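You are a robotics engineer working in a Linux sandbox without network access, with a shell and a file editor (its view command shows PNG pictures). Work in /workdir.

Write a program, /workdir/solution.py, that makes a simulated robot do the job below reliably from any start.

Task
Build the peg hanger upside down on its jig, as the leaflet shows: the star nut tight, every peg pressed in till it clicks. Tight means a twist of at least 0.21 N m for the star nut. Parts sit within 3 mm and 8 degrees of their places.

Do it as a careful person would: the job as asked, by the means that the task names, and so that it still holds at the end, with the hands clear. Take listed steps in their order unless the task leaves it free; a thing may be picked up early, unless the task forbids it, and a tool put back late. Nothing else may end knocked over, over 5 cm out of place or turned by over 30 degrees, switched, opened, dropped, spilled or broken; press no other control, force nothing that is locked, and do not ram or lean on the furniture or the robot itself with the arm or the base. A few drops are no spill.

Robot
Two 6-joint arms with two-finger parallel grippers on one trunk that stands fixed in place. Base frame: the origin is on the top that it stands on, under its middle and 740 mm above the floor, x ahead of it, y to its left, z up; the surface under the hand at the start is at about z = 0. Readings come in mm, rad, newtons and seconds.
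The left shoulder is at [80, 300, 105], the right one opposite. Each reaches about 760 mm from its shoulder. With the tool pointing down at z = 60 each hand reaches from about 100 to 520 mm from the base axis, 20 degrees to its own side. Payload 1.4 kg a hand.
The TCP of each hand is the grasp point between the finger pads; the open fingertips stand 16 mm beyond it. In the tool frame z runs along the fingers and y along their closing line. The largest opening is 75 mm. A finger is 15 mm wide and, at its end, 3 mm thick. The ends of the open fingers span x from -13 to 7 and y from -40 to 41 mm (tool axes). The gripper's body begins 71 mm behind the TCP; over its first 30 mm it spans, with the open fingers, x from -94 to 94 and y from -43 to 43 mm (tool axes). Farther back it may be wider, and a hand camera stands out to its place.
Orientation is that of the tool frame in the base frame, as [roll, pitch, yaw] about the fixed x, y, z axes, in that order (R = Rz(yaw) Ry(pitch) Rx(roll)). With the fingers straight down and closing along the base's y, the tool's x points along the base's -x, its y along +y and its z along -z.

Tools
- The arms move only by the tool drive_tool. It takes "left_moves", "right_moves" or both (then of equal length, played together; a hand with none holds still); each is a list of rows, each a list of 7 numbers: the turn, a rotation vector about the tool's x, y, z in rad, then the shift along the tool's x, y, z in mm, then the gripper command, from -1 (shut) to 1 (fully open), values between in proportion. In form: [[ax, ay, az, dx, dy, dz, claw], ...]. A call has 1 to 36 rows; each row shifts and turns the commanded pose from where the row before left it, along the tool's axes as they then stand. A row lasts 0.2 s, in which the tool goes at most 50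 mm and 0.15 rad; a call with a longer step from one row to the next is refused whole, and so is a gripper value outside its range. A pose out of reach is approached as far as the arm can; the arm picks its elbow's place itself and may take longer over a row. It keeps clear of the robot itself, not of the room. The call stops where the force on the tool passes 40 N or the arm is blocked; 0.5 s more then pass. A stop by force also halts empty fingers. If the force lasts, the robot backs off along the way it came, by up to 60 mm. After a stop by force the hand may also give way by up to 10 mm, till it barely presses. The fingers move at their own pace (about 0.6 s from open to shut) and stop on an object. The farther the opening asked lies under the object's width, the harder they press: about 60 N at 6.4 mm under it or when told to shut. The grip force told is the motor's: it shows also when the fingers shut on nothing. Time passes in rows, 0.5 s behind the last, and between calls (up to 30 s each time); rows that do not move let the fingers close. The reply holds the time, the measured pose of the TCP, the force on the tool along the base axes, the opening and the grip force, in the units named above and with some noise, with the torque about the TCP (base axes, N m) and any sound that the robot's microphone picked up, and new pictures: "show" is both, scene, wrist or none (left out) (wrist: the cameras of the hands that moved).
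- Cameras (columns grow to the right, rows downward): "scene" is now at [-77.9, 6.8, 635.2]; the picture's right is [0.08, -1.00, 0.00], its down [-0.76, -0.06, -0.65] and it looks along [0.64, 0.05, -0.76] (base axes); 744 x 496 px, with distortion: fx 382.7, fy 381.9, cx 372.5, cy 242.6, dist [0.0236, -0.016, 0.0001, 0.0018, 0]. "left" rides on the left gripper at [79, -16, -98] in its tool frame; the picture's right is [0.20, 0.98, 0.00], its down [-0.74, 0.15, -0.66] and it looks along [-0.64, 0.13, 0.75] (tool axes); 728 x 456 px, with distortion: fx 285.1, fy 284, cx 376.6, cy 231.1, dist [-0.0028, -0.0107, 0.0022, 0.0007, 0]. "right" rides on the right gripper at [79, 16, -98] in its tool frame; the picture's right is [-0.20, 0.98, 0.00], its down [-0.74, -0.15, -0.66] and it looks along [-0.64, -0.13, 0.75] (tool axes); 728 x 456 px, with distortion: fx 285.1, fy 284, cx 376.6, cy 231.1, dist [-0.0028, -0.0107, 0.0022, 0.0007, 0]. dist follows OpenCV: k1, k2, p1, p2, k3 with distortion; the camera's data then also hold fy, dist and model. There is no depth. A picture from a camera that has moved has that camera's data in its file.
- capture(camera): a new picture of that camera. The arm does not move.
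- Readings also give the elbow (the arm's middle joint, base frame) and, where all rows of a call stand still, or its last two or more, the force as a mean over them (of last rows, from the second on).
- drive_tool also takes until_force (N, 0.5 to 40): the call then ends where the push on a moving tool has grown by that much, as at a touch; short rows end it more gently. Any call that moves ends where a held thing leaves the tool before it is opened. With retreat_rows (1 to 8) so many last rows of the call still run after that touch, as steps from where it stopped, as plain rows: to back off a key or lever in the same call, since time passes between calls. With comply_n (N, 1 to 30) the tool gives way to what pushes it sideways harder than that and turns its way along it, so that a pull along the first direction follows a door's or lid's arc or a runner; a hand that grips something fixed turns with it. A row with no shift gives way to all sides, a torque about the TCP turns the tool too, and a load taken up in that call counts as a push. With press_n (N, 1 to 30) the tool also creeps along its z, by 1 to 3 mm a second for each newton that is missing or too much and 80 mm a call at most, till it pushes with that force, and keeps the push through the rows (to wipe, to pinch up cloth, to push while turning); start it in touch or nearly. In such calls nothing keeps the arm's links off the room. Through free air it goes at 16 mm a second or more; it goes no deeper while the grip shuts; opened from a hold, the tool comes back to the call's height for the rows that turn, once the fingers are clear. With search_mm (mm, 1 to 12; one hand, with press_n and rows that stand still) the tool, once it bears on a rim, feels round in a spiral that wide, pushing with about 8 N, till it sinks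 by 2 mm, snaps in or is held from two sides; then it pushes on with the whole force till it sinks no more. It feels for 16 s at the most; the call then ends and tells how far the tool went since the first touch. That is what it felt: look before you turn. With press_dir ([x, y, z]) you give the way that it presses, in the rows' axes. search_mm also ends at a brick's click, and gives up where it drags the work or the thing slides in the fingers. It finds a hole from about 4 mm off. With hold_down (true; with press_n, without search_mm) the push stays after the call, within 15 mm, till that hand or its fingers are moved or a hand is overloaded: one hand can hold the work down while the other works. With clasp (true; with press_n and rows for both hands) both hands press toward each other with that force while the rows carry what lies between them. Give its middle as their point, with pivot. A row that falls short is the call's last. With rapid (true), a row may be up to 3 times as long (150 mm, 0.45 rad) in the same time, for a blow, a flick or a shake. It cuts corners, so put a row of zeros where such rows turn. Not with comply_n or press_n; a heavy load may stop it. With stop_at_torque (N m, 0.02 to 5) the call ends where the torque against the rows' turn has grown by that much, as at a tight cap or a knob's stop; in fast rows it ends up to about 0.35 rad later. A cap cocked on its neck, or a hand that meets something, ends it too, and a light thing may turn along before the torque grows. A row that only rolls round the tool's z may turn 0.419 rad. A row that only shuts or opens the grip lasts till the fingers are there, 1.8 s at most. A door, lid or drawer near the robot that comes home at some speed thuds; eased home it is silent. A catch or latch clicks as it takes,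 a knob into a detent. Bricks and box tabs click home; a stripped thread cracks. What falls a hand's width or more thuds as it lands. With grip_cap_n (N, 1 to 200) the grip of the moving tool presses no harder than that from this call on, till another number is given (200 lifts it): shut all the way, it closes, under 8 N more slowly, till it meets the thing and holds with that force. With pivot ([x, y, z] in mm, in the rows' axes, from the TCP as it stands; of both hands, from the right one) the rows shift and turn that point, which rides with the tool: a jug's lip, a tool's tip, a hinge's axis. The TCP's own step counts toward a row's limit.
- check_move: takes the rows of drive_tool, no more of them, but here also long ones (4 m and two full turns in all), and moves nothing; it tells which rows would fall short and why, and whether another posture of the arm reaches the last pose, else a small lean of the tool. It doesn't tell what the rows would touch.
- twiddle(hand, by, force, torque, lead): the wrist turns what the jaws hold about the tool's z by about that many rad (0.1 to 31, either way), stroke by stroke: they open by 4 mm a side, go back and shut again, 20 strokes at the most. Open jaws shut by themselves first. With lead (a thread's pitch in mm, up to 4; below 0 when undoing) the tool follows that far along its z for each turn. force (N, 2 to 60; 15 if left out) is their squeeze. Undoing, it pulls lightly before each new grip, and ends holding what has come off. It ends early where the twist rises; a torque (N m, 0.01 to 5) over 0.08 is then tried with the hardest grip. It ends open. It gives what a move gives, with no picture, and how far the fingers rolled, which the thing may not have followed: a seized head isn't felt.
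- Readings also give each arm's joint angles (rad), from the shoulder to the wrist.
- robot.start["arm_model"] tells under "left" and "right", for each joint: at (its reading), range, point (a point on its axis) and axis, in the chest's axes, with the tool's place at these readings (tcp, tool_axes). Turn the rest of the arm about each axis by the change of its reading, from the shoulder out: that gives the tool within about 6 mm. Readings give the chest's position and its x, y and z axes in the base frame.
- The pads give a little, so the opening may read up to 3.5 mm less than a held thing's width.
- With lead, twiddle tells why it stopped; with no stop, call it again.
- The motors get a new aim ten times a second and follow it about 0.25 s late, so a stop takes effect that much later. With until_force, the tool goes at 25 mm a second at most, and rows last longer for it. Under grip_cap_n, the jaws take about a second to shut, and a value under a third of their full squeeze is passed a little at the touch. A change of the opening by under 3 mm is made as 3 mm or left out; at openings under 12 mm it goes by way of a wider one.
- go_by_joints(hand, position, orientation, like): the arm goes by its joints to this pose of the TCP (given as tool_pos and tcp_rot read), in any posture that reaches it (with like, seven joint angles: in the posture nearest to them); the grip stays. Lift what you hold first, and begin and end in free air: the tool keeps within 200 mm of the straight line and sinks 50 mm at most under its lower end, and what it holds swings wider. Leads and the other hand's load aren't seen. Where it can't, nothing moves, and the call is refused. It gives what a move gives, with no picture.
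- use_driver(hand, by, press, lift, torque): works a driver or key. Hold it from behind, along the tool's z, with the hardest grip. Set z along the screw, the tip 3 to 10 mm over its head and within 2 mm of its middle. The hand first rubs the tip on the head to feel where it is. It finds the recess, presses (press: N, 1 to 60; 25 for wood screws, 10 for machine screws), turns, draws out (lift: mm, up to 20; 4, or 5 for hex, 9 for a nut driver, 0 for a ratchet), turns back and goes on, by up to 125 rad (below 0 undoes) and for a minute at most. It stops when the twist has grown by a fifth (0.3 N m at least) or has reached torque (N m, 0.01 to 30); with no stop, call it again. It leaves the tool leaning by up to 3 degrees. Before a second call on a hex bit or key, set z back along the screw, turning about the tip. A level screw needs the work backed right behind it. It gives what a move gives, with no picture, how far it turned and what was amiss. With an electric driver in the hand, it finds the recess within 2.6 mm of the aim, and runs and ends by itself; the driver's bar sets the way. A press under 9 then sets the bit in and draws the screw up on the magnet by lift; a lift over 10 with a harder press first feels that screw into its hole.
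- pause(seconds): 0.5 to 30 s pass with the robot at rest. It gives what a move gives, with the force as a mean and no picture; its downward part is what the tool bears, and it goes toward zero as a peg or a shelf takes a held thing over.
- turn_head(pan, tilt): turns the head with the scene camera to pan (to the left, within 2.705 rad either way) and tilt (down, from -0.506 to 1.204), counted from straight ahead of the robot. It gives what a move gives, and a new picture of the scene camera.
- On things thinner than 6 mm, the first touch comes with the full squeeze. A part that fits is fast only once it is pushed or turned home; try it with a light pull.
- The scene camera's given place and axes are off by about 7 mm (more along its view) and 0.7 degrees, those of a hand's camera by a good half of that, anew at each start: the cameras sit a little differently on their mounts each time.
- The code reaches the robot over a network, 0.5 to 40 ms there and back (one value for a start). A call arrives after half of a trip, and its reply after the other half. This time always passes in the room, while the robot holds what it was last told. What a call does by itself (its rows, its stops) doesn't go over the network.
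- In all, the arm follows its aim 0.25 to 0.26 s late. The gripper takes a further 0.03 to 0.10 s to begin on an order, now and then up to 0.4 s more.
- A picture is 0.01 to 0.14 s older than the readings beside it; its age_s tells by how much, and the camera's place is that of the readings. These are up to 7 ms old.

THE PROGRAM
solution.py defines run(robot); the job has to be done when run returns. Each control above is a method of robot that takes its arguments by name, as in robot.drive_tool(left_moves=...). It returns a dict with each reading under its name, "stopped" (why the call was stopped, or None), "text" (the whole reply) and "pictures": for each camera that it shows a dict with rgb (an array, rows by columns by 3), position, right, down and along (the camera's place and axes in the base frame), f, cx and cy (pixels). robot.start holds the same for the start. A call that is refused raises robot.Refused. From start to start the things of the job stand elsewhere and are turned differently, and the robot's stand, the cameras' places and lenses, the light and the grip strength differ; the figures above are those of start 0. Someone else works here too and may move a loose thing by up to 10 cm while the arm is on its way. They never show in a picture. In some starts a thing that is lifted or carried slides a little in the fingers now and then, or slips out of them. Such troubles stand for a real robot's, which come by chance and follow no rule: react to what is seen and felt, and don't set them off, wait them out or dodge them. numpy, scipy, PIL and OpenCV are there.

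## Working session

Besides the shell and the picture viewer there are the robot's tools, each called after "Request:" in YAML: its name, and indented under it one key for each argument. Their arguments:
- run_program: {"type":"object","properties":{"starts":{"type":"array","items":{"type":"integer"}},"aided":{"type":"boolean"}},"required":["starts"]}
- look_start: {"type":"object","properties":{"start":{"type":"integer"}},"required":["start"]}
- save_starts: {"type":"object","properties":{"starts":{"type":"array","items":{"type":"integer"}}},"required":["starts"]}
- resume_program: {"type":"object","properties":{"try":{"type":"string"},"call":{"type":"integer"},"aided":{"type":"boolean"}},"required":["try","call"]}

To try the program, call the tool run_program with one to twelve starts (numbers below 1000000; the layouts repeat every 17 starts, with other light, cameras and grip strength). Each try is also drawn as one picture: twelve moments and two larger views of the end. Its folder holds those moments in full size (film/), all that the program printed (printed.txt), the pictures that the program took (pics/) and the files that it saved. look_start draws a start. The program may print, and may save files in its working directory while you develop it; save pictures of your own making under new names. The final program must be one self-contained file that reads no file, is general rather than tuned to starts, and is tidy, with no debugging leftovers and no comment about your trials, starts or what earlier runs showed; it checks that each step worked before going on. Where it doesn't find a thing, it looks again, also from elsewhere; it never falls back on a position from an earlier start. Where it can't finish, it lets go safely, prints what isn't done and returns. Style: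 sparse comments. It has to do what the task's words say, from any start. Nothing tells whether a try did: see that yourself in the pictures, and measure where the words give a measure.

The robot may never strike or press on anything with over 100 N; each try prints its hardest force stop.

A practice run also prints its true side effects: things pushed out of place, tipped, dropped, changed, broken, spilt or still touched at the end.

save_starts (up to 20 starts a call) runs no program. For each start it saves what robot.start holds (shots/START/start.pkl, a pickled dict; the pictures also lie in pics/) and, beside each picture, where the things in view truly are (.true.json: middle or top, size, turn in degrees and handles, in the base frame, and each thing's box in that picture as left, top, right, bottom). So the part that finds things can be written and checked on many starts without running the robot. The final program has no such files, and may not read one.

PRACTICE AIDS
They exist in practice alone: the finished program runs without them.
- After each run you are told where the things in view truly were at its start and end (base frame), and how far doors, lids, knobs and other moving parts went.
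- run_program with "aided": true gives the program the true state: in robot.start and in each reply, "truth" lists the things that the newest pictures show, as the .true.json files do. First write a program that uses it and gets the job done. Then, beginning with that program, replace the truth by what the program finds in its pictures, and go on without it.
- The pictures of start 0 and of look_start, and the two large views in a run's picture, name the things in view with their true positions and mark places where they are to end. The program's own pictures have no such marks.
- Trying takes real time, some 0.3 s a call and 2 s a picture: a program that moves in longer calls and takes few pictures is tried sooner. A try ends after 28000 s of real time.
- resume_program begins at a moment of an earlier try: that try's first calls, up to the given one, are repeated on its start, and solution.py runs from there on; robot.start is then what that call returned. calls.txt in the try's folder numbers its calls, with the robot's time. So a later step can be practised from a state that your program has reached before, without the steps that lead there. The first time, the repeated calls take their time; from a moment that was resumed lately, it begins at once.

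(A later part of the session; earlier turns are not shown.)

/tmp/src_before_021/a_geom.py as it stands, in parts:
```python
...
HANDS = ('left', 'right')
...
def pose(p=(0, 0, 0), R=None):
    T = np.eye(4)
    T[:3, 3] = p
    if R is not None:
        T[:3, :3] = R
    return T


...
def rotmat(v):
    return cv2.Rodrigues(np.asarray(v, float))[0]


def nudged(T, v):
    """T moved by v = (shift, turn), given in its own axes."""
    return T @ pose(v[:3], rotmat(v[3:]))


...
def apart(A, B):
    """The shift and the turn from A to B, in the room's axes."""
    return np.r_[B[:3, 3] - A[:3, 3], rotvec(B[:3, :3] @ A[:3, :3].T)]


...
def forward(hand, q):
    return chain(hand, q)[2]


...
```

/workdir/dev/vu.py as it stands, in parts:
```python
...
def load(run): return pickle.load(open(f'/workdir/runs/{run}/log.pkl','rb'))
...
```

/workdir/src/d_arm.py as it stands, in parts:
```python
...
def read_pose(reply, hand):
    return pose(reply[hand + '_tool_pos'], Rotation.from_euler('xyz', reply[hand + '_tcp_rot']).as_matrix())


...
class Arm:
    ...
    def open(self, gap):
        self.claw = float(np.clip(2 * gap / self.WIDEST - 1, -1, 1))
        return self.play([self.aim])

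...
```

```bash
cd /workdir && cat src/h_main.py; cat dev/trace.py dev/full.py dev/drift.py dev/vu.py
```

```text
# ---------------------------------------------------------------- the nut

class Spanner:
    """A hand that turns the nut, stroke by stroke."""
    TIGHT = .6

    def __init__(self, job):
        self.job, self.nut, self.hub_yaws = job, job.all('nut')[0], []
        obstacles, ways = Obstacles(job.standing(self.nut)), []
        for self.arm, self.lean in itertools.product(job.arms, np.arange(10, 41, 5) * DEG):
            radial = np.arctan2(*(job.hub[:3, 3] - BASE[self.arm.hand])[1::-1])
            headings = radial + np.arange(-120, 121, 10) * DEG
            costs = np.array([self.cost(heading, obstacles) for heading in headings])
            for span in (6, 12, 18):
                for k in range(span + 1, len(costs) - 1):
                    cost = costs[k - span - 1:k + 2].max() + 60 / span + 8 * self.lean
                    ways.append((cost, self.arm, self.lean, headings[k], headings[k - span]))
        cost, self.arm, self.lean, self.first, self.last = min(ways, key=lambda way: way[0])
        if cost > HOPELESS:
            raise Trouble('no hand can turn the star nut')
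        self.heading = self.start()

    @property
    def height(self):
        return self.nut.T[2, 3] - NUT_SEAT

    def grasp(self, heading):
        return Grasp((0, 0, 12), heading, self.lean, 33)

    def place(self):
        return pose(self.job.hub[:3, 3] * [1, 1, 0] + UP * self.nut.T[2, 3])

    def tool(self, heading, rise=0.):
        return shifted(self.place() @ self.grasp(heading).T, UP * rise)

    def cost(self, heading, obstacles):
        way = approach(self.arm, self.tool(heading), self.grasp(heading), 'nut', 6, obstacles)
        return way[0] + crowding(way[1].min()) if way else HOPELESS

    def start(self):
        """The heading at which the pads lie flat on two of the nut's lobes each."""
        return self.first + 10 * DEG - (self.first - yaw_of(self.nut.T) - 20 * DEG) % (60 * DEG)

    def get_on(self):
        self.heading = self.start()
        self.job.reach_round(self.arm, self.nut, self.grasp(self.heading), self.place)

    def get_off(self):
        self.job.withdraw(self.arm, clear_above('nut'))
        self.job.look(self.arm)

    def swing(self, heading, rise=0.):
        count = int(abs(heading - self.heading) / .124) + 1
        between = np.linspace(self.heading, heading, count + 1)[1:]
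        self.heading = heading
        return self.arm.follow([inverse(self.arm.hand, self.tool(h, rise)) for h in between], 16)

    def twist(self, reply):
        return reply[self.arm.hand + '_moment'][2]

    def stroke(self, push):
        """One stroke, cut short where the twist shows that the nut is tight; tells whether it is."""
        near = self.height < 2
        self.swing(self.start())
        self.arm.settle(self.tool(self.heading), .8 if near else 1.6)
        self.arm.shut()
        if not 27 < self.arm.gap < 38:
            raise Trouble('missed the star nut')
        twist = 0.
        while self.heading > self.last + 1e-3:
            turn = -min((60 if not near else 20 if twist < .25 else 6) * DEG, self.heading - self.last)
            self.nut.T = self.nut.T @ upright(0, 0, PITCH * turn / (2 * np.pi), turn)
            twist = self.twist(self.swing(self.heading + turn, -push))
            if twist > self.TIGHT and np.mean([self.twist(self.job.link.call('pause', seconds=.5)) for _ in range(2)]) > self.TIGHT - .05:
                return True
        return False

    def ease(self):
        """Takes the twist off the wrist."""
        self.arm.play([self.arm.aim + (self.arm.reading - self.arm.aim) * k for k in (.5, 1)])
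        self.heading += apart(self.tool(self.heading), self.arm.T)[5]

    def screw(self, height):
        """Screws the nut down to a height, or till it is tight: then it stays gripped."""
        push = .8
        for number in range(45):
            if self.height < height:
                return False
            before = self.height
            if self.stroke(push):
                self.ease()
                return True
            if self.height < 2:
                self.ease()
            self.arm.open(50)
            if number % 4 == 0 or self.height < 2.5:
                self.job.look(self.arm)
                self.hub_yaws.append(yaw_of(inv(self.job.jig) @ self.job.hub))
                push = 3. if self.height > max(before + .5, 5) else .8
        raise Trouble('the star nut does not get tight')

    def square(self):
        """Turns the whole hanger by its tight nut till it lies square on the jig."""
        for _ in range(4):
            self.job.look(self.arm)
            off = self.job.askew()
            if abs(off) < .4 * DEG:
                break
            before = self.arm.T
            for _ in range(2):
                self.arm.track(self.place() @ upright(0, 0, 0, -off) @ inv(self.place()) @ before, .5)
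            self.job.turn_hanger(apart(before, self.arm.T)[5])
        self.ease()


# ---------------------------------------------------------------- the job

class Job(Handler):
    def __init__(self, robot):
        super().__init__(robot)
        self.calibrated, self.tight, self.seat, self.tries = [], False, None, 0

    def seats(self, kind):
        """The free seats for a kind of part, each as the list of poses in which the part may sit there."""
        if kind == 'bar':
            seats = [[self.hub @ T @ upright(PIN_AT, 0, PLATE_Z)] for T in QUARTERS]
        elif kind in SOCKET_AT:
            seats = [[bar.T @ upright(SOCKET_AT[kind], 0, SOCKET_TOP, yaw) for yaw in (0, np.pi)] for bar in self.all('bar')]
        elif kind == 'green':
            seats = [[pose(apply(self.all('nut')[0].T, UP * NUT_TOP), self.hub[:3, :3]) @ T for T in QUARTERS]]
        else:
            z = PLATE_Z + BAR_TOP + DISC_TOP * (kind == 'nut')
            seats = [[self.hub @ upright(0, 0, z, yaw * DEG) for yaw in range(0, 360, 20)]]
        return [seat for seat in seats if all(norm((t.T - seat[0])[:2, 3]) > 12 for t in self.all(kind, 'placed'))]

    def seat_near(self, kind, T):
        """The seat's pose that is most like T."""
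        return min(itertools.chain(*self.seats(kind)), key=lambda S: norm(offset(S, T) * [1, 1, 1, 20, 20, 20]))

    def seat_ways(self, keys, part):
        seats = self.seats(part.kind)
        options = Options(keys, part.kind, seats, ENTRY[part.kind] + 9, self.standing(part))
        return [options.costs(j) for j in range(len(seats))]

    def onward_keys(self, part):
        return list(dict.fromkeys(itertools.chain(*self.seat_ways(list(itertools.product(self.arms, GRASPS[part.kind])), part))))

    def fetch(self, kind):
        """Takes up the next part of a kind, or does what has to come before that."""
        for part in self.all(kind, 'lost'):
            return self.seek(part)
        parts, seats = self.all(kind, 'loose'), self.seats(kind)
        for part in parts:
            if not part.checked and not self.inspect(part):
                raise Trouble(f'the {name_of(kind)} is not where it seemed to be')
        _, (part, j, arm, grasp) = plan_step(self.arms, parts, seats, self.standing(*parts))
        self.seat, self.tries = seats[j][0][:3, 3], 0
        if arm is None:
            return self.make_way(part, self.onward_keys(part))
        self.pick(arm, part, grasp)

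    def set_aside(self, arm):
        """Puts the held part down where it can be taken afresh."""
        _, _, T = self.best_rest(arm.held, {held_key(arm): (0, None)}, self.onward_keys(arm.held))
        if T is None:
            raise Trouble(f'no place to put the {name_of(arm.held.kind)} down')
        self.put_down(arm, T)

    def mount(self, arm):
        """Puts the held part in its seat."""
        part, self.tries = arm.held, self.tries + 1
        ways = [cheapest(ways) for ways in self.seat_ways([held_key(arm)], part) if ways]
        if not ways or self.tries > 3:
            return self.set_aside(arm)
        chosen = min(ways, key=lambda way: norm(way[2][:3, 3] - self.seat))[2]

        def place():
            return self.seat_near(part.kind, chosen)
        self.bring_over(arm, place, ENTRY[part.kind])
        if part.kind in PEG_HEIGHT:
            self.press_in(arm, self.find_mouth(arm, place))
        elif self.feel_in(arm, place()) > (ENTRY['nut'] - 3.5 if part.kind == 'nut' else 3):
            raise Trouble(f'the {name_of(part.kind)} does not go down on its seat')
        seat = place()
        self.let_go(arm, 'placed')
        if part.kind in PEG_HEIGHT:
            base = min(self.all('nut' if part.kind == 'green' else 'bar'), key=lambda t: norm(t.middle - part.middle))
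            part.T = pose(seat[:3, 3], part.T[:3, :3])
            part.base = base, inv(base.T) @ part.T
        else:
            self.confirm(arm, part, seat)

    def confirm(self, arm, part, seat):
        """Sees that a part that has been let go is in its seat."""
        for swing in (0, .6, -.6):
            if swing:
                arm = self.view_of(part.middle, 170, swing)
            body = self.look(arm)[1].get(part)
            if body and body.found(25) and norm((part.T - seat)[:2, 3]) < 6 and tilt_of(part.T) < 7 * DEG:
                return
        part.state, part.fell = 'lost', True
        raise Trouble(f'the {name_of(part.kind)} did not stay in its seat')

    # -------- the pegs

    def touch_rim(self, arm, place):
        """Sets the peg's stem on the rim beside its socket, which tells how far from the camera the peg is."""
        sight = (place() - arm.T @ arm.mount)[:3, 3]
        beside = shifted(place(), unit(np.cross(sight, UP)) * (STEM_RADIUS[arm.held.kind] + 1.8))
        arm.track(self.tool_for(arm, beside, STEM + 2.5))
        self.dab(arm, beside)
        self.look(arm)
        tip = apply(arm.T, tip_of(arm))
        sight = unit(tip - (arm.T @ arm.mount)[:3, 3])
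        arm.hold = inv(arm.T) @ shifted(arm.T @ arm.hold, sight * np.clip((place()[2, 3] - tip[2]) / sight[2], -4, 4))

    def find_mouth(self, arm, place):
        """Dabs the peg on its socket and around it till the stem lies lower than on the rim."""
        self.touch_rim(arm, place)
        on_rim = arm.reading
        for step in at_level(np.vstack([(0, 0), (0, 0), ring(1.2, 5)]), 0):
            self.hover(arm, shifted(place(), step), 1.5)
            self.look(arm, [.03] * 3 + [.001] * 3)
            arm.settle(self.tool_for(arm, shifted(place(), step), STEM + 2.5), .45, tip_of(arm), 4)
            found = self.dab(arm, shifted(place(), step))
            if (apply(arm.pose_at(on_rim), tip_of(arm)) - apply(arm.T, tip_of(arm)))[2] > .6:
                return found
        raise Trouble(f'the {name_of(arm.held.kind)} does not find its socket')

    def press(self, arm, T, most):
        """Presses the held peg straight down, ever harder, till it clicks; tells whether it did."""
        def resting():
            return arm.as_read(inverse(arm.hand, self.tool_for(arm, T, max(self.height(arm, T), 0))))
        clicked = False
        for force in range(5, most + 1, 3):
            reply = arm.play(arm.rows_to([resting() + force * press_lead(arm.hand, arm.q)], 20))
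            clicked = bool(re.search('heard:.*(snap|click)', reply['text']))
            if clicked or fell_short(reply):
                break
        for _ in range(2):
            arm.play(arm.rows_to([resting()], 8))
        return clicked

    def press_in(self, arm, T):
        for most in (29, 38, 44):
            if self.press(arm, T, most):
                return
            if self.height(arm, T) > STEM - 3.5:
                break
        if self.height(arm, T) > 1.5:
            raise Trouble(f'the {name_of(arm.held.kind)} does not click in')

    # -------- the nut and the bars under it

    def turn_hanger(self, angle):
        turn = self.hub @ upright(0, 0, 0, angle) @ inv(self.hub)
        for thing in self.things:
            if thing.state == 'placed':
                thing.T = turn @ thing.T

    def crooked(self, bar):
        """How far a bar is turned from where it should lie before tightening, which drags it a little."""
        return wrap(yaw_of(bar.T) - yaw_of(self.hub), np.pi / 2) - .4 * DEG

    def askew(self):
        """How far the bars, taken together, are turned from the jig's rails."""
        return np.mean([wrap(np.arctan2(*apply(inv(self.jig) @ bar.T, (120, 0, 0))[1::-1]), np.pi / 2) for bar in self.all('bar')])

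    def straighten(self, bar):
        """Lines a bar up with the hub, between fingers that are closed to its width."""
        def place():
            return bar.T @ upright(0, 0, 0, -self.crooked(bar))
        grasps = [Grasp((x, 0, lowest_grip(lean) + 1), heading, lean, 23, abs(lean - .1) * 3)
                  for x in (85, 100) for heading in (0, np.pi) for lean in np.arange(-20, 51, 10) * DEG]
        _, key, _ = cheapest(self.ways(list(itertools.product(self.arms, grasps)), bar, place()))
        if key is None:
            return
        arm, grasp = key
        self.reach_round(arm, bar, grasp, place)
        arm.open(16)
        arm.play([arm.aim])
        for _ in range(4):
            bar.T = place()
            self.look(arm)
            if abs(self.crooked(bar)) < .45 * DEG:
                break
            goal = place() @ inv(bar.T) @ arm.T
            arm.track(goal, 0)
            arm.settle(goal, .35, tries=2)
        arm.open(grasp.opening)
        self.withdraw(arm, clear_above('bar'))

    def tighten(self):
        spanner, hub = Spanner(self), self.all('hub')[0]
        spanner.get_on()
        tight = spanner.screw(1.2)
        if not tight:
            spanner.get_off()
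            if spanner.hub_yaws:
                hub.T = upright(*hub.T[:2, 3], 0, yaw_of(self.jig) + np.median(spanner.hub_yaws[-7:]))
            hub.state = 'fixed'
            try:
                for bar in self.all('bar'):
                    if abs(self.crooked(bar)) > .7 * DEG:
                        self.straighten(bar)
            finally:
                hub.state = 'placed'
            spanner.get_on()
            tight = spanner.screw(-3)
        if tight:
            spanner.square()
        spanner.arm.open(50)
        spanner.get_off()
        self.tight = tight and spanner.height < 2.5
        if not self.tight:
            raise Trouble('the star nut is not tight down on the disc')

    # -------- the whole

    def get_ready(self):
        if not self.things:
            self.find_jig()
        if self.table is None:
            for arm in self.arms:
                self.park(arm)
            self.survey()
        for arm in self.arms[::-1]:
            if arm not in self.calibrated:
                self.calibrate(arm)
                self.calibrated.append(arm)
        self.all('hub')[0].state = 'placed'

    def left_to_do(self):
        steps = []
        for kind, count in COUNT.items():
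            steps += [kind] * (count - len(self.all(kind, 'placed'))) + ['tighten'] * (kind == 'nut' and not self.tight)
        return steps

    def advance(self):
        step, holder = self.left_to_do()[0], next((arm for arm in self.arms if arm.held), None)
        if len(self.calibrated) < len(self.arms):
            self.get_ready()
        elif holder:
            self.mount(holder)
        elif step == 'tighten':
            self.tighten()
        else:
            self.fetch(step)

    def back_off(self):
        """Takes a hand that is among things up into free air."""
        arm = self.busy
        if arm:
            if not arm.held:
                arm.open(min(arm.gap + 14, 50) if arm.claw < -.5 else arm.gap)
            self.withdraw(arm, 45)

    def build(self):
        left, attempts = None, 0
        while self.left_to_do():
            attempts = attempts + 1 if self.left_to_do() == left else 0
            left = self.left_to_do()
            if attempts > 16:
                break
            try:
                self.back_off()
                self.advance()
            except Trouble as trouble:
                print('Trying again:', trouble)

    def finish(self):
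        steps = [self.back_off] + [functools.partial(self.set_aside, arm) for arm in self.arms if arm.held]
        for step in steps + [self.back_off] + [functools.partial(self.park, arm) for arm in self.arms]:
            try:
                step()
            except Trouble as trouble:
                print('While clearing up:', trouble)
        left = ['tightening the star nut' if step == 'tighten' else name_of(step) for step in self.left_to_do()]
        print('Not done: ' + ', '.join(left) if left else 'The peg hanger is built.')


def run(robot):
    job = Job(robot)
    try:
        job.build()
    finally:
        job.finish()


# ======== development harness (not part of the final program) ========
import pickle, time, os, traceback
np.set_printoptions(suppress=True, linewidth=200, precision=1, floatmode='fixed')
LOG = open('trace.txt', 'w'); LOOKS = []; CALLS = []; T0 = time.time(); NCALL = [0]
def say(*a):
    print(f'[{NCALL[0]}]', *a, file=LOG, flush=True)
def _wrap(cls, name, before=None, after=None):
    f = getattr(cls, name)
    def g(self, *a, **k):
        if before: before(self, *a, **k)
        r = f(self, *a, **k)
        if after: after(self, r, *a, **k)
        return r
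    setattr(cls, name, g)
_call = Link.call
def _traced(self, tool, **kw):
    r = _call(self, tool, **kw); NCALL[0] += 1
    CALLS.append((tool, kw, {k: v for k, v in r.items() if k != 'pictures'}))
    extra = [l for l in r['text'].split('\n') if l and not re.match(r'(left|right)_|t:|chest|head|(left|right) joints', l)]
    if (extra and tool not in ('capture', 'turn_head')) or r['stopped']: say('   ', tool, r['stopped'], extra)
    return r
Link.call = _traced
def _after_look(self, r, arm, *a, **k):
    view, bodies = r
    say(f'look#{len(LOOKS)}', arm.hand[0], 'cam', offset(view.expected, view.T) * [1, 1, 1, 57, 57, 57],
        ' '.join(f"{t.kind[:2]}{'*' if b.held else ''}:{b.support:.2f}/{b.seen:.0f}" for t, b in bodies.items() if b.seen > 8))
    if arm.held in bodies:
        b = bodies[arm.held]; M = arm.mount
        A, B = M @ b.expected, M @ b.T
        say('      hold moved (tool axes)', B[:3, 3] - A[:3, 3], rotvec(B[:3, :3] @ A[:3, :3].T) * 57, 'part at', (inv(self.hub) @ arm.T @ arm.hold)[:3, 3], rotvec((inv(self.hub) @ arm.T @ arm.hold)[:3, :3]) * 57.3)
    LOOKS.append(dict(n=NCALL[0], hand=arm.hand, rgb=view.rgb.astype(np.uint8), K=view.K, dist=view.dist, T=view.T, expected=view.expected, spread=view.spread, hidden=np.packbits(view.hidden),
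        bodies=[(t.kind, t.state, b.T, b.expected, b.slack, b.held, b.support, b.seen) for t, b in bodies.items()], mount=arm.mount, gap=arm.gap, hub=self.hub))
_wrap(Bench, 'look', after=_after_look)
def _after_settle(self, r, goal, tol, point=(0, 0, 0), *a, **k):
    say('   settle', r, 'miss', apply(self.T, point) - apply(goal, point), 'lag', (self.aim - self.reading) * 1000)
_wrap(Arm, 'settle', after=_after_settle)
def _after_track(self, r, goal, *a, **k):
    say('      track miss', apart(goal, self.T) * [1, 1, 1, 57, 57, 57], 'lead', apart(forward(self.hand, self.wanted), forward(self.hand, self.aim))[:3], 'F', np.array(r[self.hand + '_force']))
_wrap(Arm, 'track', after=_after_track)
_wrap(Arm, 'shut', after=lambda s, r, *a, **k: say('   . shut', s.gap, r[s.hand + '_grasp_force']))
def _cal(s, r, arm):
    k = Calibration.FIRST[arm.hand]; x = s.calibration.x
    say('calibrated', arm.hand, x[k:k + 6] * 57.3, x[k + 18:k + 24] * [1, 1, 1, 57, 57, 57], 'hub', s.hub[:2, 3], round(yaw_of(s.hub) * 57.3, 1))
_wrap(Bench, 'calibrate', after=_cal)
def _where(t): return f'{t.kind}{t.T[:3, 3].round().astype(int).tolist()}{yaw_of(t.T) * 57.3:.0f}' + (f'/tilt{tilt_of(t.T) * 57.3:.0f}' if tilt_of(t.T) > .05 else '')
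_wrap(Bench, 'survey', after=lambda s, r: say('survey', *[_where(t) + '?' * (t.state == 'lost') for t in s.things]))
_wrap(Job, 'pick', before=lambda s, arm, part, g: say('PICK', arm.hand, _where(part), 'lean', round(g.lean * 57.3), 'w', g.width, 'at', g.T[:3, 3], 'heading', round(yaw_of(pose(R=g.T[:3, :3] @ FLIP)) * 57.3), f'real {time.time() - T0:.0f}'))
for _n in ('seek', 'make_way', 'drag', 'straighten'):
    _wrap(Job, _n, before=lambda s, part, *a, _n=_n: say(_n.upper(), _where(part), 'fell' * part.fell), after=lambda s, r, part, *a, _n=_n: say(_n, 'ends', r, _where(part)))
_wrap(Job, 'inspect', after=lambda s, r, part: say('   . inspect', r, _where(part)))
_wrap(Job, 'follow_stand', after=lambda s, r, v: say('follow_stand', r, _where(s.all('stand')[0])))
_wrap(Job, 'put_down', before=lambda s, arm, T: say('PUT DOWN', T[:3, 3], round(yaw_of(T) * 57.3), round(tilt_of(T) * 57.3)))
_wrap(Job, 'feel_in', after=lambda s, r, arm, T: say('   feel_in left', round(r, 1)))
_wrap(Spanner, 'stroke', after=lambda s, r, push: say('   . stroke', r, 'h', round(s.height, 1), 'twist', s.twist(s.job.link.reply), 'push', push))
_wrap(Spanner, '__init__', after=lambda s, r, job: say('SPANNER', s.arm.hand, round(s.lean * 57.3), round(s.first * 57.3), round(s.last * 57.3), 'h', round(s.height, 1)))
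_wrap(Spanner, 'screw', after=lambda s, r, h: assembly(s.job, f'screwed {r} {s.height:.1f}'))
_wrap(Spanner, 'square', after=lambda s, r: assembly(s.job, 'squared'))
_init = Trouble.__init__
def _trouble(self, *a): say('TROUBLE', *a); _init(self, *a)
Trouble.__init__ = _trouble
def _pack(job, v):
    if isinstance(v, Thing): return {'$thing': job.things.index(v)}
    if isinstance(v, Arm): return {'$arm': job.arms.index(v)}
    if isinstance(v, (list, tuple)): return type(v)(_pack(job, x) for x in v)
    return v
def _unpack(job, v):
    if isinstance(v, dict) and '$thing' in v: return job.things[v['$thing']]
    if isinstance(v, dict) and '$arm' in v: return job.arms[v['$arm']]
    if isinstance(v, (list, tuple)): return type(v)(_unpack(job, x) for x in v)
    return v
def checkpoint(job, name):
    P = lambda o, *but: {k: _pack(job, v) for k, v in vars(o).items() if k not in but}
    state = dict(things=[P(t, 'shape') for t in job.things], cal=vars(job.calibration), arms=[P(a, 'link', 'calibration') for a in job.arms], n=NCALL[0],
        rest=P(job, 'things', 'arms', 'link', 'calibration'), reply={k: v for k, v in job.link.reply.items() if k != 'pictures'})
    pickle.dump(state, open(f'cp_{NCALL[0]:04d}_{name}.pkl', 'wb'))
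def restore(robot, path, pause=True):
    state = pickle.load(open('/workdir/runs/' + path, 'rb'))
    class Fake: start = {**state['reply'], 'pictures': pickle.load(open('/workdir/shots/0/start.pkl', 'rb'))['pictures']}
    job = Job(Fake); job.link.robot = robot
    job.things = [Thing(d['kind'], d['T']) for d in state['things']]
    for o, d in [*zip(job.things, state['things']), *zip(job.arms, state['arms']), (job, state['rest'])]:
        vars(o).update({k: _unpack(job, v) for k, v in d.items()})
    vars(job.calibration).update(state['cal'])
    NCALL[0] = state['n']
    return job
def _before_advance(job):
    holder = any(a.held for a in job.arms)
    checkpoint(job, job.left_to_do()[0] + '_held' * holder)
_wrap(Job, 'advance', before=_before_advance)
def assembly(job, label=''):
    J = job.jig
    say('   ASSEMBLY', label, ' '.join(f"{t.kind[:2]}{(inv(J) @ t.T)[:3, 3] if t.kind not in PEG_HEIGHT else ''}{wrap(yaw_of(inv(J) @ t.T), np.pi / 2 if t.kind != 'nut' else np.pi / 3) * 57.3:.1f}" for t in job.things if t.state == 'placed'))
_wrap(Job, 'confirm', after=lambda s, r, arm, part, seat: say('   seated', part.kind, offset(seat, part.T) * [1, 1, 1, 57, 57, 57]))
_wrap(Job, 'finish', after=lambda s, r: (assembly(s, 'end'), checkpoint(s, 'end')) if s.things else None)
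def _tipoff(job, arm, T): return apply(arm.T, tip_of(arm)) - (T[:3, 3] + UP * (ENTRY[arm.held.kind] if arm.held.kind not in PEG_HEIGHT else 0))
_wrap(Job, 'dab', after=lambda s, r, arm, T: say('   . dab off', _tipoff(s, arm, T).round(2).tolist(), 'F', np.array(s.link.reply[arm.hand + '_force'])))
_wrap(Job, 'touch_rim', after=lambda s, r, arm, place: say('   . rim off', _tipoff(s, arm, place()).round(2).tolist()))
_wrap(Job, 'press', after=lambda s, r, arm, T, most: say('   PRESS', r, 'height', round(s.height(arm, T), 1)))
def run(robot):
    try:
        experiment(robot)
    except Exception:
        say(traceback.format_exc()); print(traceback.format_exc()[-1200:])
    finally:
        pickle.dump(LOOKS, open('looks.pkl', 'wb')); pickle.dump(CALLS, open('calls.pkl', 'wb')); say(f'real {time.time() - T0:.0f}')
def whole(job):
    try:
        job.build()
    finally:
        job.finish()
def experiment(robot):
    whole(Job(robot))
exec(open('/workdir/dev/vu.py').read())
run=sys.argv[1]; C=pickle.load(open(f'/workdir/runs/{run}/calls.pkl','rb'))
st=pickle.load(open(sorted(glob.glob(f'/workdir/runs/{run}/cp_*'))[0],'rb'))
aim={h:forward(h,a['aim']) for h,a in zip(HANDS,st['arms'])}; D={h:[] for h in HANDS}
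for n,(tool,kw,r) in enumerate(C):
    for h in HANDS:
        if h+'_moves' in kw:
            for row in kw[h+'_moves']: aim[h]=nudged(aim[h],np.r_[row[3:6],row[:3]])
            D[h].append(np.r_[n+1,apart(read_pose(r,h),aim[h])*[1,1,1,57,57,57],len(kw[h+'_moves'])])
step=int(sys.argv[2]); lo,hi=map(int,sys.argv[3:5])
for h in HANDS:
    d=np.array([x for x in D[h] if lo<=x[0]<=hi]); print(h)
    for i in range(0,len(d),step): print(int(d[i,0]),np.median(d[i:i+step,1:7],0).round(1),int(d[i:i+step,7].max()))
import pickle,time,json,sys,glob,os
for f in sorted(glob.glob('/workdir/src/*.py')): exec(compile(open(f).read(),f,'exec'))
np.set_printoptions(suppress=True, linewidth=170, precision=2)
def load(run): return pickle.load(open(f'/workdir/runs/{run}/log.pkl','rb'))
def shot(s): return pickle.load(open(f'/workdir/shots/{s}/start.pkl','rb'))
def truth(s):
    T={}
    for f in glob.glob(f'/workdir/shots/{s}/pics/*.true.json'):
        for t in json.load(open(f))['things']: T[(t['name'],tuple(t['centre']))]=t
    return list(T.values())
def draw(view,bodies,sc=3,box=None,rot=True,blockers=(),gamma=.75):
    im=cv2.resize((255*(view.rgb/255)**gamma).astype(np.uint8)[...,::-1],None,fx=sc,fy=sc,interpolation=cv2.INTER_CUBIC)
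    pts=[]
    if len(bodies): solids=solids_seen(view,[*bodies,*blockers])
    for b in bodies:
        idx=visible_edges(view,b,solids)[0]
        uv=view.pixels(apply(b.in_camera(view),b.shape.points[idx])); pts.append(uv)
        for u,v in (uv+.5)*sc-.5: cv2.circle(im,(int(u*16),int(v*16)),14,(255,0,255),-1,cv2.LINE_AA,4)
    if box is not None:
        p=np.vstack([pts[i] for i in box])
        if len(p):
            lo=np.maximum(p.min(0)-15,0)*sc; hi=(p.max(0)+15)*sc
            im=im[int(lo[1]):int(hi[1]),int(lo[0]):int(hi[0])]
    return im[::-1,::-1].copy() if rot else im
def mont(ims,out,cols,W=None):
    if W: ims=[cv2.resize(i,None,fx=min(W/i.shape[1],W*.75/i.shape[0]),fy=min(W/i.shape[1],W*.75/i.shape[0]),interpolation=cv2.INTER_AREA) for i in ims]
    H=max(i.shape[0] for i in ims); W=max(i.shape[1] for i in ims)
    ims=[cv2.copyMakeBorder(i,0,H-i.shape[0],0,W-i.shape[1],0) for i in ims]
    while len(ims)%cols: ims.append(np.zeros_like(ims[0]))
    cv2.imwrite(out,np.vstack([np.hstack(ims[i:i+cols]) for i in range(0,len(ims),cols)]))
def looks(run): return pickle.load(open(f'/workdir/runs/{run}/looks.pkl','rb'))
def unpack(L):
    v=View.__new__(View); v.rgb=L['rgb'].astype(np.float32); v.K=L['K']; v.dist=L['dist']; v.T=L['T']; v.expected=L['expected']; v.spread=L['spread']
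    v.size=np.array(v.rgb.shape[1::-1]); v.hidden=np.unpackbits(L['hidden'])[:v.rgb.shape[0]*v.rgb.shape[1]].reshape(v.rgb.shape[:2])>0; v.maps={}
    B=[]
    for kind,state,T,exp,slack,held,sup,seen in L['bodies']:
        b=Body(SHAPES[kind],T,slack,held); b.expected=exp; b.kind=kind; b.state=state; B.append(b)
    return v,B
def around(v,B,X,half,sc=5,marks=True):
    u,w=v.project(np.array(X,float)[None])[0]
    im=draw(v,B if marks else [],sc,rot=False)
    x0,y0=int(max(u-half,0)*sc),int(max(w-half*.75,0)*sc)
    return im[y0:y0+int(1.5*half*sc),x0:x0+int(2*half*sc)][::-1,::-1].copy()
```

```bash
cd /workdir && ls runs/022_start3 | head -80 && python dev/drift.py 022_start3 25 0 1400 | head -90
```

```text
calls.pkl
calls.txt
cp_0000_bar.pkl
cp_0018_bar.pkl
cp_0034_bar_held.pkl
cp_0051_bar.pkl
cp_0063_bar_held.pkl
cp_0084_bar.pkl
cp_0100_bar_held.pkl
cp_0139_bar.pkl
cp_0152_bar.pkl
cp_0168_bar_held.pkl
cp_0189_disc.pkl
cp_0202_disc_held.pkl
cp_0226_nut.pkl
cp_0238_nut_held.pkl
cp_0254_tighten.pkl
cp_0508_yellow.pkl
cp_0527_yellow_held.pkl
cp_0576_yellow.pkl
cp_0595_yellow_held.pkl
cp_0669_yellow.pkl
cp_0688_yellow_held.pkl
cp_0774_yellow.pkl
cp_0793_yellow_held.pkl
cp_0885_red.pkl
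cp_0904_red_held.pkl
cp_0937_red.pkl
cp_0956_red_held.pkl
cp_1049_red.pkl
cp_1068_red_held.pkl
cp_1149_red.pkl
cp_1168_red_held.pkl
cp_1203_green.pkl
cp_1222_green_held.pkl
cp_1326_green_held.pkl
cp_1430_green_held.pkl
cp_1534_green_held.pkl
cp_1678_green_held.pkl
cp_1818_green_held.pkl
cp_1962_green_held.pkl
cp_2106_green_held.pkl
cp_2250_green_held.pkl
cp_2394_green_held.pkl
cp_2538_green_held.pkl
cp_2682_green_held.pkl
cp_2826_green_held.pkl
cp_2970_green_held.pkl
cp_3114_green_held.pkl
cp_3258_green_held.pkl
cp_3547_end.pkl
film
film.png
looks.pkl
pics
printed.txt
solution.py
trace.txt
left
1 [ 0.1  0.7 -1.4 -0.   0.1  0.2] 25
right
2 [ 0.2 -0.3 -0.2  0.2 -0.3 -0. ] 21
47 [ 0.8 -0.3 -1.   0.  -0.2 -0. ] 15
78 [ 1.  -0.2  0.1  0.2 -0.2 -0. ] 19
109 [ 0.8  0.3  0.9  0.2 -0.2  0. ] 2
134 [ 0.8  0.3 -0.8  0.1 -0.1 -0. ] 22
179 [ 0.2  0.4  0.2  0.2 -0.3  0.1] 20
210 [ 0.3  0.1  1.2  0.  -0.3 -0.1] 11
239 [-0.4  0.7  0.9  0.1 -0.3 -0.2] 18
269 [ 0.7  0.9  0.4 -0.2 -0.3 -0.4] 18
295 [-0.1  2.4  0.3 -0.4 -0.5 -0.4] 17
321 [-0.7  3.1  0.5 -0.4 -0.3 -0.3] 18
346 [-3.1  4.9  0.  -0.4  0.2 -0.4] 19
374 [ 1.   1.8 -1.7 -1.1 -0.5 -0.9] 18
400 [-4.   5.4  0.3 -0.3 -0.  -0.3] 19
431 [-4.1  5.9 -0.3 -0.3  0.2 -0.3] 20
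459 [-4.3  5.   0.2 -0.3 -0.  -0.4] 17
485 [-0.2  2.1 -1.3 -0.6 -0.4 -0.1] 9
518 [-5.2  5.7 -0.1 -0.2  0.1 -0.2] 12
548 [-5.1  5.8 -0.4 -0.3  0.1 -0.1] 3
574 [-5.5  5.7 -0.1 -0.4  0.  -0.2] 22
604 [-4.7  5.8 -1.  -0.2 -0.  -0.2] 2
632 [-4.7  5.4 -0.9 -0.3 -0.  -0.3] 2
659 [-6.7  4.4 -1.  -0.4  0.1 -0.3] 11
686 [-5.9  5.9  0.4 -0.3  0.  -0.4] 10
716 [-5.6  5.3 -0.6 -0.2  0.2 -0.3] 2
743 [-5.1  5.2  0.  -0.2  0.1 -0.1] 2
770 [-6.9  5.6  1.8 -0.4  0.1 -0.2] 19
799 [-4.9  6.2 -0.4 -0.2  0.2 -0.2] 2
828 [-4.9  6.  -0.9 -0.2  0.2 -0.2] 2
855 [-4.7  5.8 -1.8 -0.3  0.2 -0.2] 2
881 [-6.9  5.2  0.4 -0.5  0.  -0.3] 21
910 [-4.7  4.7 -3.  -0.5  0.3 -0.3] 9
938 [-5.1  5.4 -0.  -0.4  0.2 -0.3] 17
969 [-4.8  6.1  0.5 -0.3  0.2 -0.2] 2
996 [-5.1  6.4 -0.2 -0.3  0.1 -0.2] 2
1023 [-4.9  5.9 -1.4 -0.2  0.5 -0.3] 4
1049 [-5.2  4.9 -0.1 -0.3  0.  -0.2] 10
1079 [-5.1  5.1 -0.9 -0.3  0.3 -0.2] 2
1108 [-4.7  5.4 -0.5 -0.3  0.2 -0.1] 2
1135 [-5.3  5.  -0.5 -0.4  0.3 -0.1] 9
1162 [-4.2  5.8 -1.  -0.3  0.2 -0.1] 22
1192 [-5.   4.6 -0.3 -0.6  0.2 -0.1] 20
1219 [-6.5  5.6 -7.9 -0.6  2.2 -0.1] 16
1249 [-7.8  5.8 -7.9 -0.8  2.5  0.1] 1
1276 [-8.5  6.6 -7.9 -0.4  2.7 -0.2] 1
1303 [-7.7  5.3 -7.8 -0.8  2.4 -0.3] 9
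1331 [-7.4  4.9 -4.1 -0.7  1.7 -0.4] 2
1360 [-6.6  5.5 -3.9 -0.5  1.8 -0.1] 1
1387 [-7.9  4.8 -4.  -0.6  2.  -0.3] 1
```

```bash
cd /workdir && egrep -v "track miss|look#|settle|hold moved|^\[[0-9]+\] +\. " runs/022_start3/trace.txt | cut -c1-220 | head -120
```

```text
[3] survey hub[316, -240, 0]46 jig[316, -240, 0]46 leaflet[548, -145, 0]-2 stand[297, -517, 0]10 yellow[339, -457, 15]10 yellow[357, -560, 15]10 yellow[288, -466, 15]10 yellow[245, -526, 15]10 red[254, -578, 15]10 red[23
[10] calibrated right [ 0.6 -0.0  0.0 -1.5 -1.4  2.1] [ 1.0 -2.5  9.0 -0.1 -0.0 -0.2] hub [ 328.1 -251.2] 45.3
[18] calibrated left [ 1.2  0.6  0.4  1.7 -0.3 -2.4] [ 0.1  0.3  7.0  0.1 -0.2 -0.3] hub [ 325.2 -246.6] 46.5
[21] PICK right bar[395, 83, 0]179 lean 10 w 16 at [38.0 -0.0 18.5] heading 180 real 24
[48]    feel_in left 0.8
[51]    seated bar [ 0.4  0.2  0.7  0.2 -0.0  0.2]
[51] PICK right bar[271, 26, 0]0 lean 10 w 16 at [34.0  0.0 18.5] heading 0 real 48
[81]    feel_in left 0.7
[84]    seated bar [ 0.4  0.5  0.7  0.0 -0.1  0.2]
[84] PICK right bar[241, 181, 0]1 lean 30 w 16 at [32.1  0.0 18.9] heading 0 real 74
[136]    feel_in left 0.7
[139]    seated bar [ 1.0  0.7  0.6 -0.2 -0.2 -0.3]
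[139] MAKE_WAY bar[259, -112, 0]4 
[139] DRAG bar[259, -112, 0]4 
[152] drag ends True bar[259, -65, 0]3
[152] make_way ends None bar[259, -65, 0]3
[156] PICK right bar[260, -75, 0]5 lean 5 w 16 at [78.5  0.0 18.0] heading 0 real 134
[186]    feel_in left 1.7
[189]    seated bar [-0.1  0.4  1.7 -0.1  0.1 -0.2]
[189] PICK right disc[460, -55, 0]3 lean 15 w 26 at [-2.5  0.0 23.4] heading 0 real 164
[223]    feel_in left 1.1
[226]    seated disc [ 1.2  0.1  1.2 -0.1 -0.0 -0.1]
[226] PICK right nut[501, -446, 0]80 lean 15 w 33 at [ 0.0  2.5 18.8] heading -90 real 202
[251]    feel_in left 8.6
[254]    seated nut [ 0.0 -0.6  8.9 -0.5 -0.2 -0.2]
[254] SPANNER right 10 72 -48 h 7.7
[402]    ASSEMBLY screwed False 0.8 hu[-0.4 -0.6 -0.4]-1.7 ba[-27.2  -0.2  93.6]-0.8 ba[ -0.9 -28.4  93.4]-3.1 ba[ 0.8 27.6 93.8]-6.6 ba[26.2 -1.5 93.7]-2.0 di[ -0.4  -0.7 107.6]-40.1 nu[ -0.5  -1.0 125.9]-0.7
[404] STRAIGHTEN bar[306, -266, 94]-134 
[426] straighten ends None bar[306, -266, 94]-137
[426] STRAIGHTEN bar[304, -229, 94]136 
[448] straighten ends None bar[305, -230, 94]134
[497]    ASSEMBLY screwed True 0.3 hu[-0.1 -0.3 -0.0]-1.3 ba[-27.0   1.1  93.7]-1.8 ba[ -0.8 -27.9  93.5]-3.5 ba[-1.2 25.9 93.8]-2.7 ba[26.2 -2.0 93.8]-4.1 di[  0.0  -1.0 107.5]-40.1 nu[ -0.3  -0.6 125.4]-12.5
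[505]    ASSEMBLY squared hu[ 0.2 -0.4 -0.0]-0.2 ba[-27.8  -1.7  94.0]0.4 ba[  0.4 -30.0  93.6]-0.5 ba[-3.0 25.7 93.8]1.1 ba[30.4 -2.4 94.6]-1.4 di[ -0.3  -1.9 109.5]-36.3 nu[ -0.2  -2.0 127.3]-0.5
[508] PICK right yellow[356, -467, 15]99 lean 15 w 13.1 at [ 0.0  2.5 31.6] heading -90 real 621
[572]     drive_tool None ['heard: snap']
[574]    PRESS True height 0.6
[576] PICK right yellow[378, -566, 15]99 lean 20 w 16 at [ 3.0 -0.0 31.4] heading 180 real 702
[665]     drive_tool None ['heard: snap']
[667]    PRESS True height -0.5
[669] PICK right yellow[306, -478, 15]100 lean 15 w 13.1 at [ 0.0  2.5 31.6] heading -90 real 836
[770]     drive_tool None ['heard: snap']
[772]    PRESS True height -0.2
[774] PICK right yellow[267, -537, 16]99 lean 15 w 13.1 at [ 0.0  2.5 31.6] heading -90 real 987
[881]     drive_tool None ['heard: snap']
[883]    PRESS True height 0.2
[885] PICK right red[280, -590, 16]102 lean 20 w 16 at [ 3.0 -0.0 24.8] heading 180 real 1141
[933]     drive_tool None ['heard: snap']
[935]    PRESS True height -0.6
[937] PICK right red[258, -487, 15]112 lean 15 w 11.0 at [ 0.0  2.5 32.9] heading -90 real 1209
[1045]     drive_tool None ['heard: snap']
[1047]    PRESS True height 0.2
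[1049] PICK right red[320, -532, 16]101 lean 20 w 11.0 at [ 0.0  3.0 24.8] heading -90 real 1382
[1145]     drive_tool None ['heard: snap']
[1147]    PRESS True height 0.0
[1149] PICK right red[372, -520, 15]102 lean 15 w 11.0 at [ 0.0  2.5 32.9] heading -90 real 1541
[1199]     drive_tool None ['heard: snap']
[1201]    PRESS True height 0.5
[1203] PICK right green[333, -582, 18]98 lean 20 w 12.0 at [ 0.0  3.0 28.1] heading -90 real 1618
[1325] TROUBLE the green peg does not find its socket
[1429] TROUBLE the green peg does not find its socket
[1533] TROUBLE the green peg does not find its socket
[1534] PUT DOWN [ 331.6 -582.8   18.4] 20 1
[1677]    feel_in left 12.9
[1677] TROUBLE the green peg does not go into the stand
[1678] PUT DOWN [ 328.7 -587.1   18.5] 20 1
[1817]    feel_in left 13.3
[1817] TROUBLE the green peg does not go into the stand
[1818] PUT DOWN [ 329.3 -587.0   18.6] 20 1
[1961]    feel_in left 13.3
[1961] TROUBLE the green peg does not go into the stand
[1962] PUT DOWN [ 329.2 -586.8   18.7] 20 1
[2105]    feel_in left 13.4
[2105] TROUBLE the green peg does not go into the stand
[2106] PUT DOWN [ 329.9 -586.4   18.8] 20 1
[2249]    feel_in left 13.6
[2249] TROUBLE the green peg does not go into the stand
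[2250] PUT DOWN [ 330.1 -586.2   18.8] 20 1
[2393]    feel_in left 13.5
[2393] TROUBLE the green peg does not go into the stand
[2394] PUT DOWN [ 329.0 -587.1   18.9] 20 1
[2537]    feel_in left 13.4
[2537] TROUBLE the green peg does not go into the stand
[2538] PUT DOWN [ 329.0 -587.2   18.9] 20 0
[2681]    feel_in left 13.6
[2681] TROUBLE the green peg does not go into the stand
[2682] PUT DOWN [ 329.8 -586.9   18.9] 20 0
[2825]    feel_in left 13.5
[2825] TROUBLE the green peg does not go into the stand
[2826] PUT DOWN [ 329.9 -587.1   19.0] 20 0
[2969]    feel_in left 13.1
[2969] TROUBLE the green peg does not go into the stand
[2970] PUT DOWN [ 330.2 -586.9   19.0] 20 0
[3113]    feel_in left 13.2
[3113] TROUBLE the green peg does not go into the stand
[3114] PUT DOWN [ 329.0 -587.7   19.1] 20 0
[3257]    feel_in left 12.8
[3257] TROUBLE the green peg does not go into the stand
[3258] PUT DOWN [ 328.8 -587.9   19.1] 20 0
[3401]    feel_in left 12.7
[3401] TROUBLE the green peg does not go into the stand
[3402] PUT DOWN [ 329.3 -587.7   19.2] 20 0
[3545]    feel_in left 12.9
[3545] TROUBLE the green peg does not go into the stand
[3547]    ASSEMBLY end hu[-0.1 -1.0 -0.9]-0.4 ye1.9 ye-0.3 ye0.7 ye-2.1 re-0.4 re2.3 re0.6 re-2.3 ba[-26.0  -0.4  93.7]1.8 ba[  0.2 -28.9  93.3]0.5 ba[-0.3 24.8 93.9]-2.5 ba[26.6 -1.1 93.9]-0.8 di[  0.6  -1.9 107.0]-35.9
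[3547] real 4420
```

```bash
cd /workdir && sed -n 255,275p runs/022_start3/calls.txt | cut -c1-260; cat > /tmp/dr2.py <<'E'
exec(open('/workdir/dev/vu.py').read())
run=sys.argv[1]; C=pickle.load(open(f'/workdir/runs/{run}/calls.pkl','rb'))
st=pickle.load(open(sorted(glob.glob(f'/workdir/runs/{run}/cp_*'))[0],'rb'))
def chainit(mode):
    aim={h:forward(h,a['aim']) for h,a in zip(HANDS,st['arms'])}; D={h:[] for h in HANDS}
    for n,(tool,kw,r) in enumerate(C[:1200]):
        for h in HANDS:
            if h+'_moves' in kw:
                for row in kw[h+'_moves']:
                    aim[h]=mode(aim[h],np.array(row))
                D[h].append(np.r_[n+1,apart(read_pose(r,h),aim[h])*[1,1,1,57,57,57],len(kw[h+'_moves'])])
    return D
modes={'plain':lambda A,row:nudged(A,np.r_[row[3:6],row[:3]]),
 'r3':lambda A,row:nudged(A,np.r_[row[3:6],row[:3].round(3)]),
 's1':lambda A,row:nudged(A,np.r_[row[3:6].round(1),row[:3]]),
 'r3s1':lambda A,row:nudged(A,np.r_[row[3:6].round(1),row[:3].round(3)]),
 'r4s2':lambda A,row:nudged(A,np.r_[row[3:6].round(2),row[:3].round(4)]),
 'turnfirst':lambda A,row:A@pose(R=rotmat(row[:3]))@pose(row[3:6]),
}
for k,m in modes.items():
    D=chainit(m); d=np.array(D[sys.argv[2]])
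    print(k,*[np.median(d[(d[:,0]>a)&(d[:,0]<b),1:7],0).round(1) for a,b in ((20,250),(550,800),(900,1200))])
E
python /tmp/dr2.py 022_start3 right; python /tmp/dr2.py 022_start1 left
```

```text
255 290.7 s drive_tool
256 293.4 s drive_tool
257 293.5 s capture
258 295.1 s drive_tool
259 295.9 s drive_tool
260 296.6 s drive_tool
261 297.4 s drive_tool
262 298.1 s drive_tool
263 299.2 s drive_tool
264 301.6 s drive_tool
265 303.5 s drive_tool
266 304.5 s drive_tool
267 304.5 s capture
268 308.9 s drive_tool
269 309.7 s drive_tool
270 310.8 s drive_tool
271 313.2 s drive_tool
272 315.6 s drive_tool
273 316.4 s drive_tool
274 317.3 s drive_tool
275 321.3 s drive_tool
plain [ 0.6  0.1  0.1  0.1 -0.2 -0. ] [-5.2  5.4 -0.3 -0.3  0.1 -0.2] [-4.9  5.3 -0.6 -0.3  0.2 -0.2]
r3 [ 0.5 -0.4 -0.9 -0.1 -0.7 -0. ] [-4.8  4.4  5.5 -2.2 -3.2 -0.5] [-4.8  3.8  2.5 -3.4 -2.9 -0.5]
s1 [ 0.8  0.2 -0.3  0.1 -0.2 -0. ] [ 0.3  0.   0.6 -0.3  0.1 -0.2] [ 0.4  0.1  0.4 -0.3  0.2 -0.2]
r3s1 [ 0.7 -0.3 -0.9 -0.1 -0.7 -0. ] [ 0.9 -0.9  6.5 -2.2 -3.2 -0.5] [ 0.4 -1.5  4.1 -3.4 -2.9 -0.5]
r4s2 [ 0.6  0.1 -0.   0.1 -0.2 -0. ] [-5.3  5.3 -0.2 -0.5  0.2 -0.3] [-5.3  5.2 -0.2 -0.6  0.3 -0.3]
turnfirst [-32.2 -23.1  11.2   0.1  -0.2  -0. ] [-130.1  -69.1   33.1   -0.3    0.1   -0.2] [-314.1  -14.1   51.    -0.3    0.2   -0.2]
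plain [-0.4  0.9  0.6 -0.1 -0.1 -0. ] [-4.4  2.1 -1.4 -0.1  0.4 -0.1] [-5.1  3.  -1.3 -0.2  0.4  0. ]
r3 [0.2 1.3 0.4 0.  0.3 0.1] [-4.7  2.9 -4.3  0.8  4.   0.2] [0.1 1.2 8.8 0.7 4.  0.4]
s1 [ 0.2  0.2 -0.2 -0.1 -0.1 -0. ] [-0.3 -0.2 -0.4 -0.1  0.4 -0.1] [-0.9  0.5 -0.3 -0.2  0.4  0. ]
r3s1 [ 0.6  0.5 -0.5  0.   0.3  0.1] [-0.5  0.7 -3.6  0.8  4.   0.2] [ 4.4 -1.   9.5  0.7  4.   0.4]
r4s2 [-0.5  1.   0.5 -0.1 -0.1 -0. ] [-4.7  2.2 -1.8 -0.1  0.5 -0.1] [-4.9  3.1 -1.4 -0.2  0.5 -0. ]
turnfirst [-193.1    2.8  -20.4   -0.1   -0.1   -0. ] [-435.2   -4.3  -15.1   -0.1    0.4   -0.1] [-528.5  -16.5   -7.4   -0.2    0.4    0. ]
```

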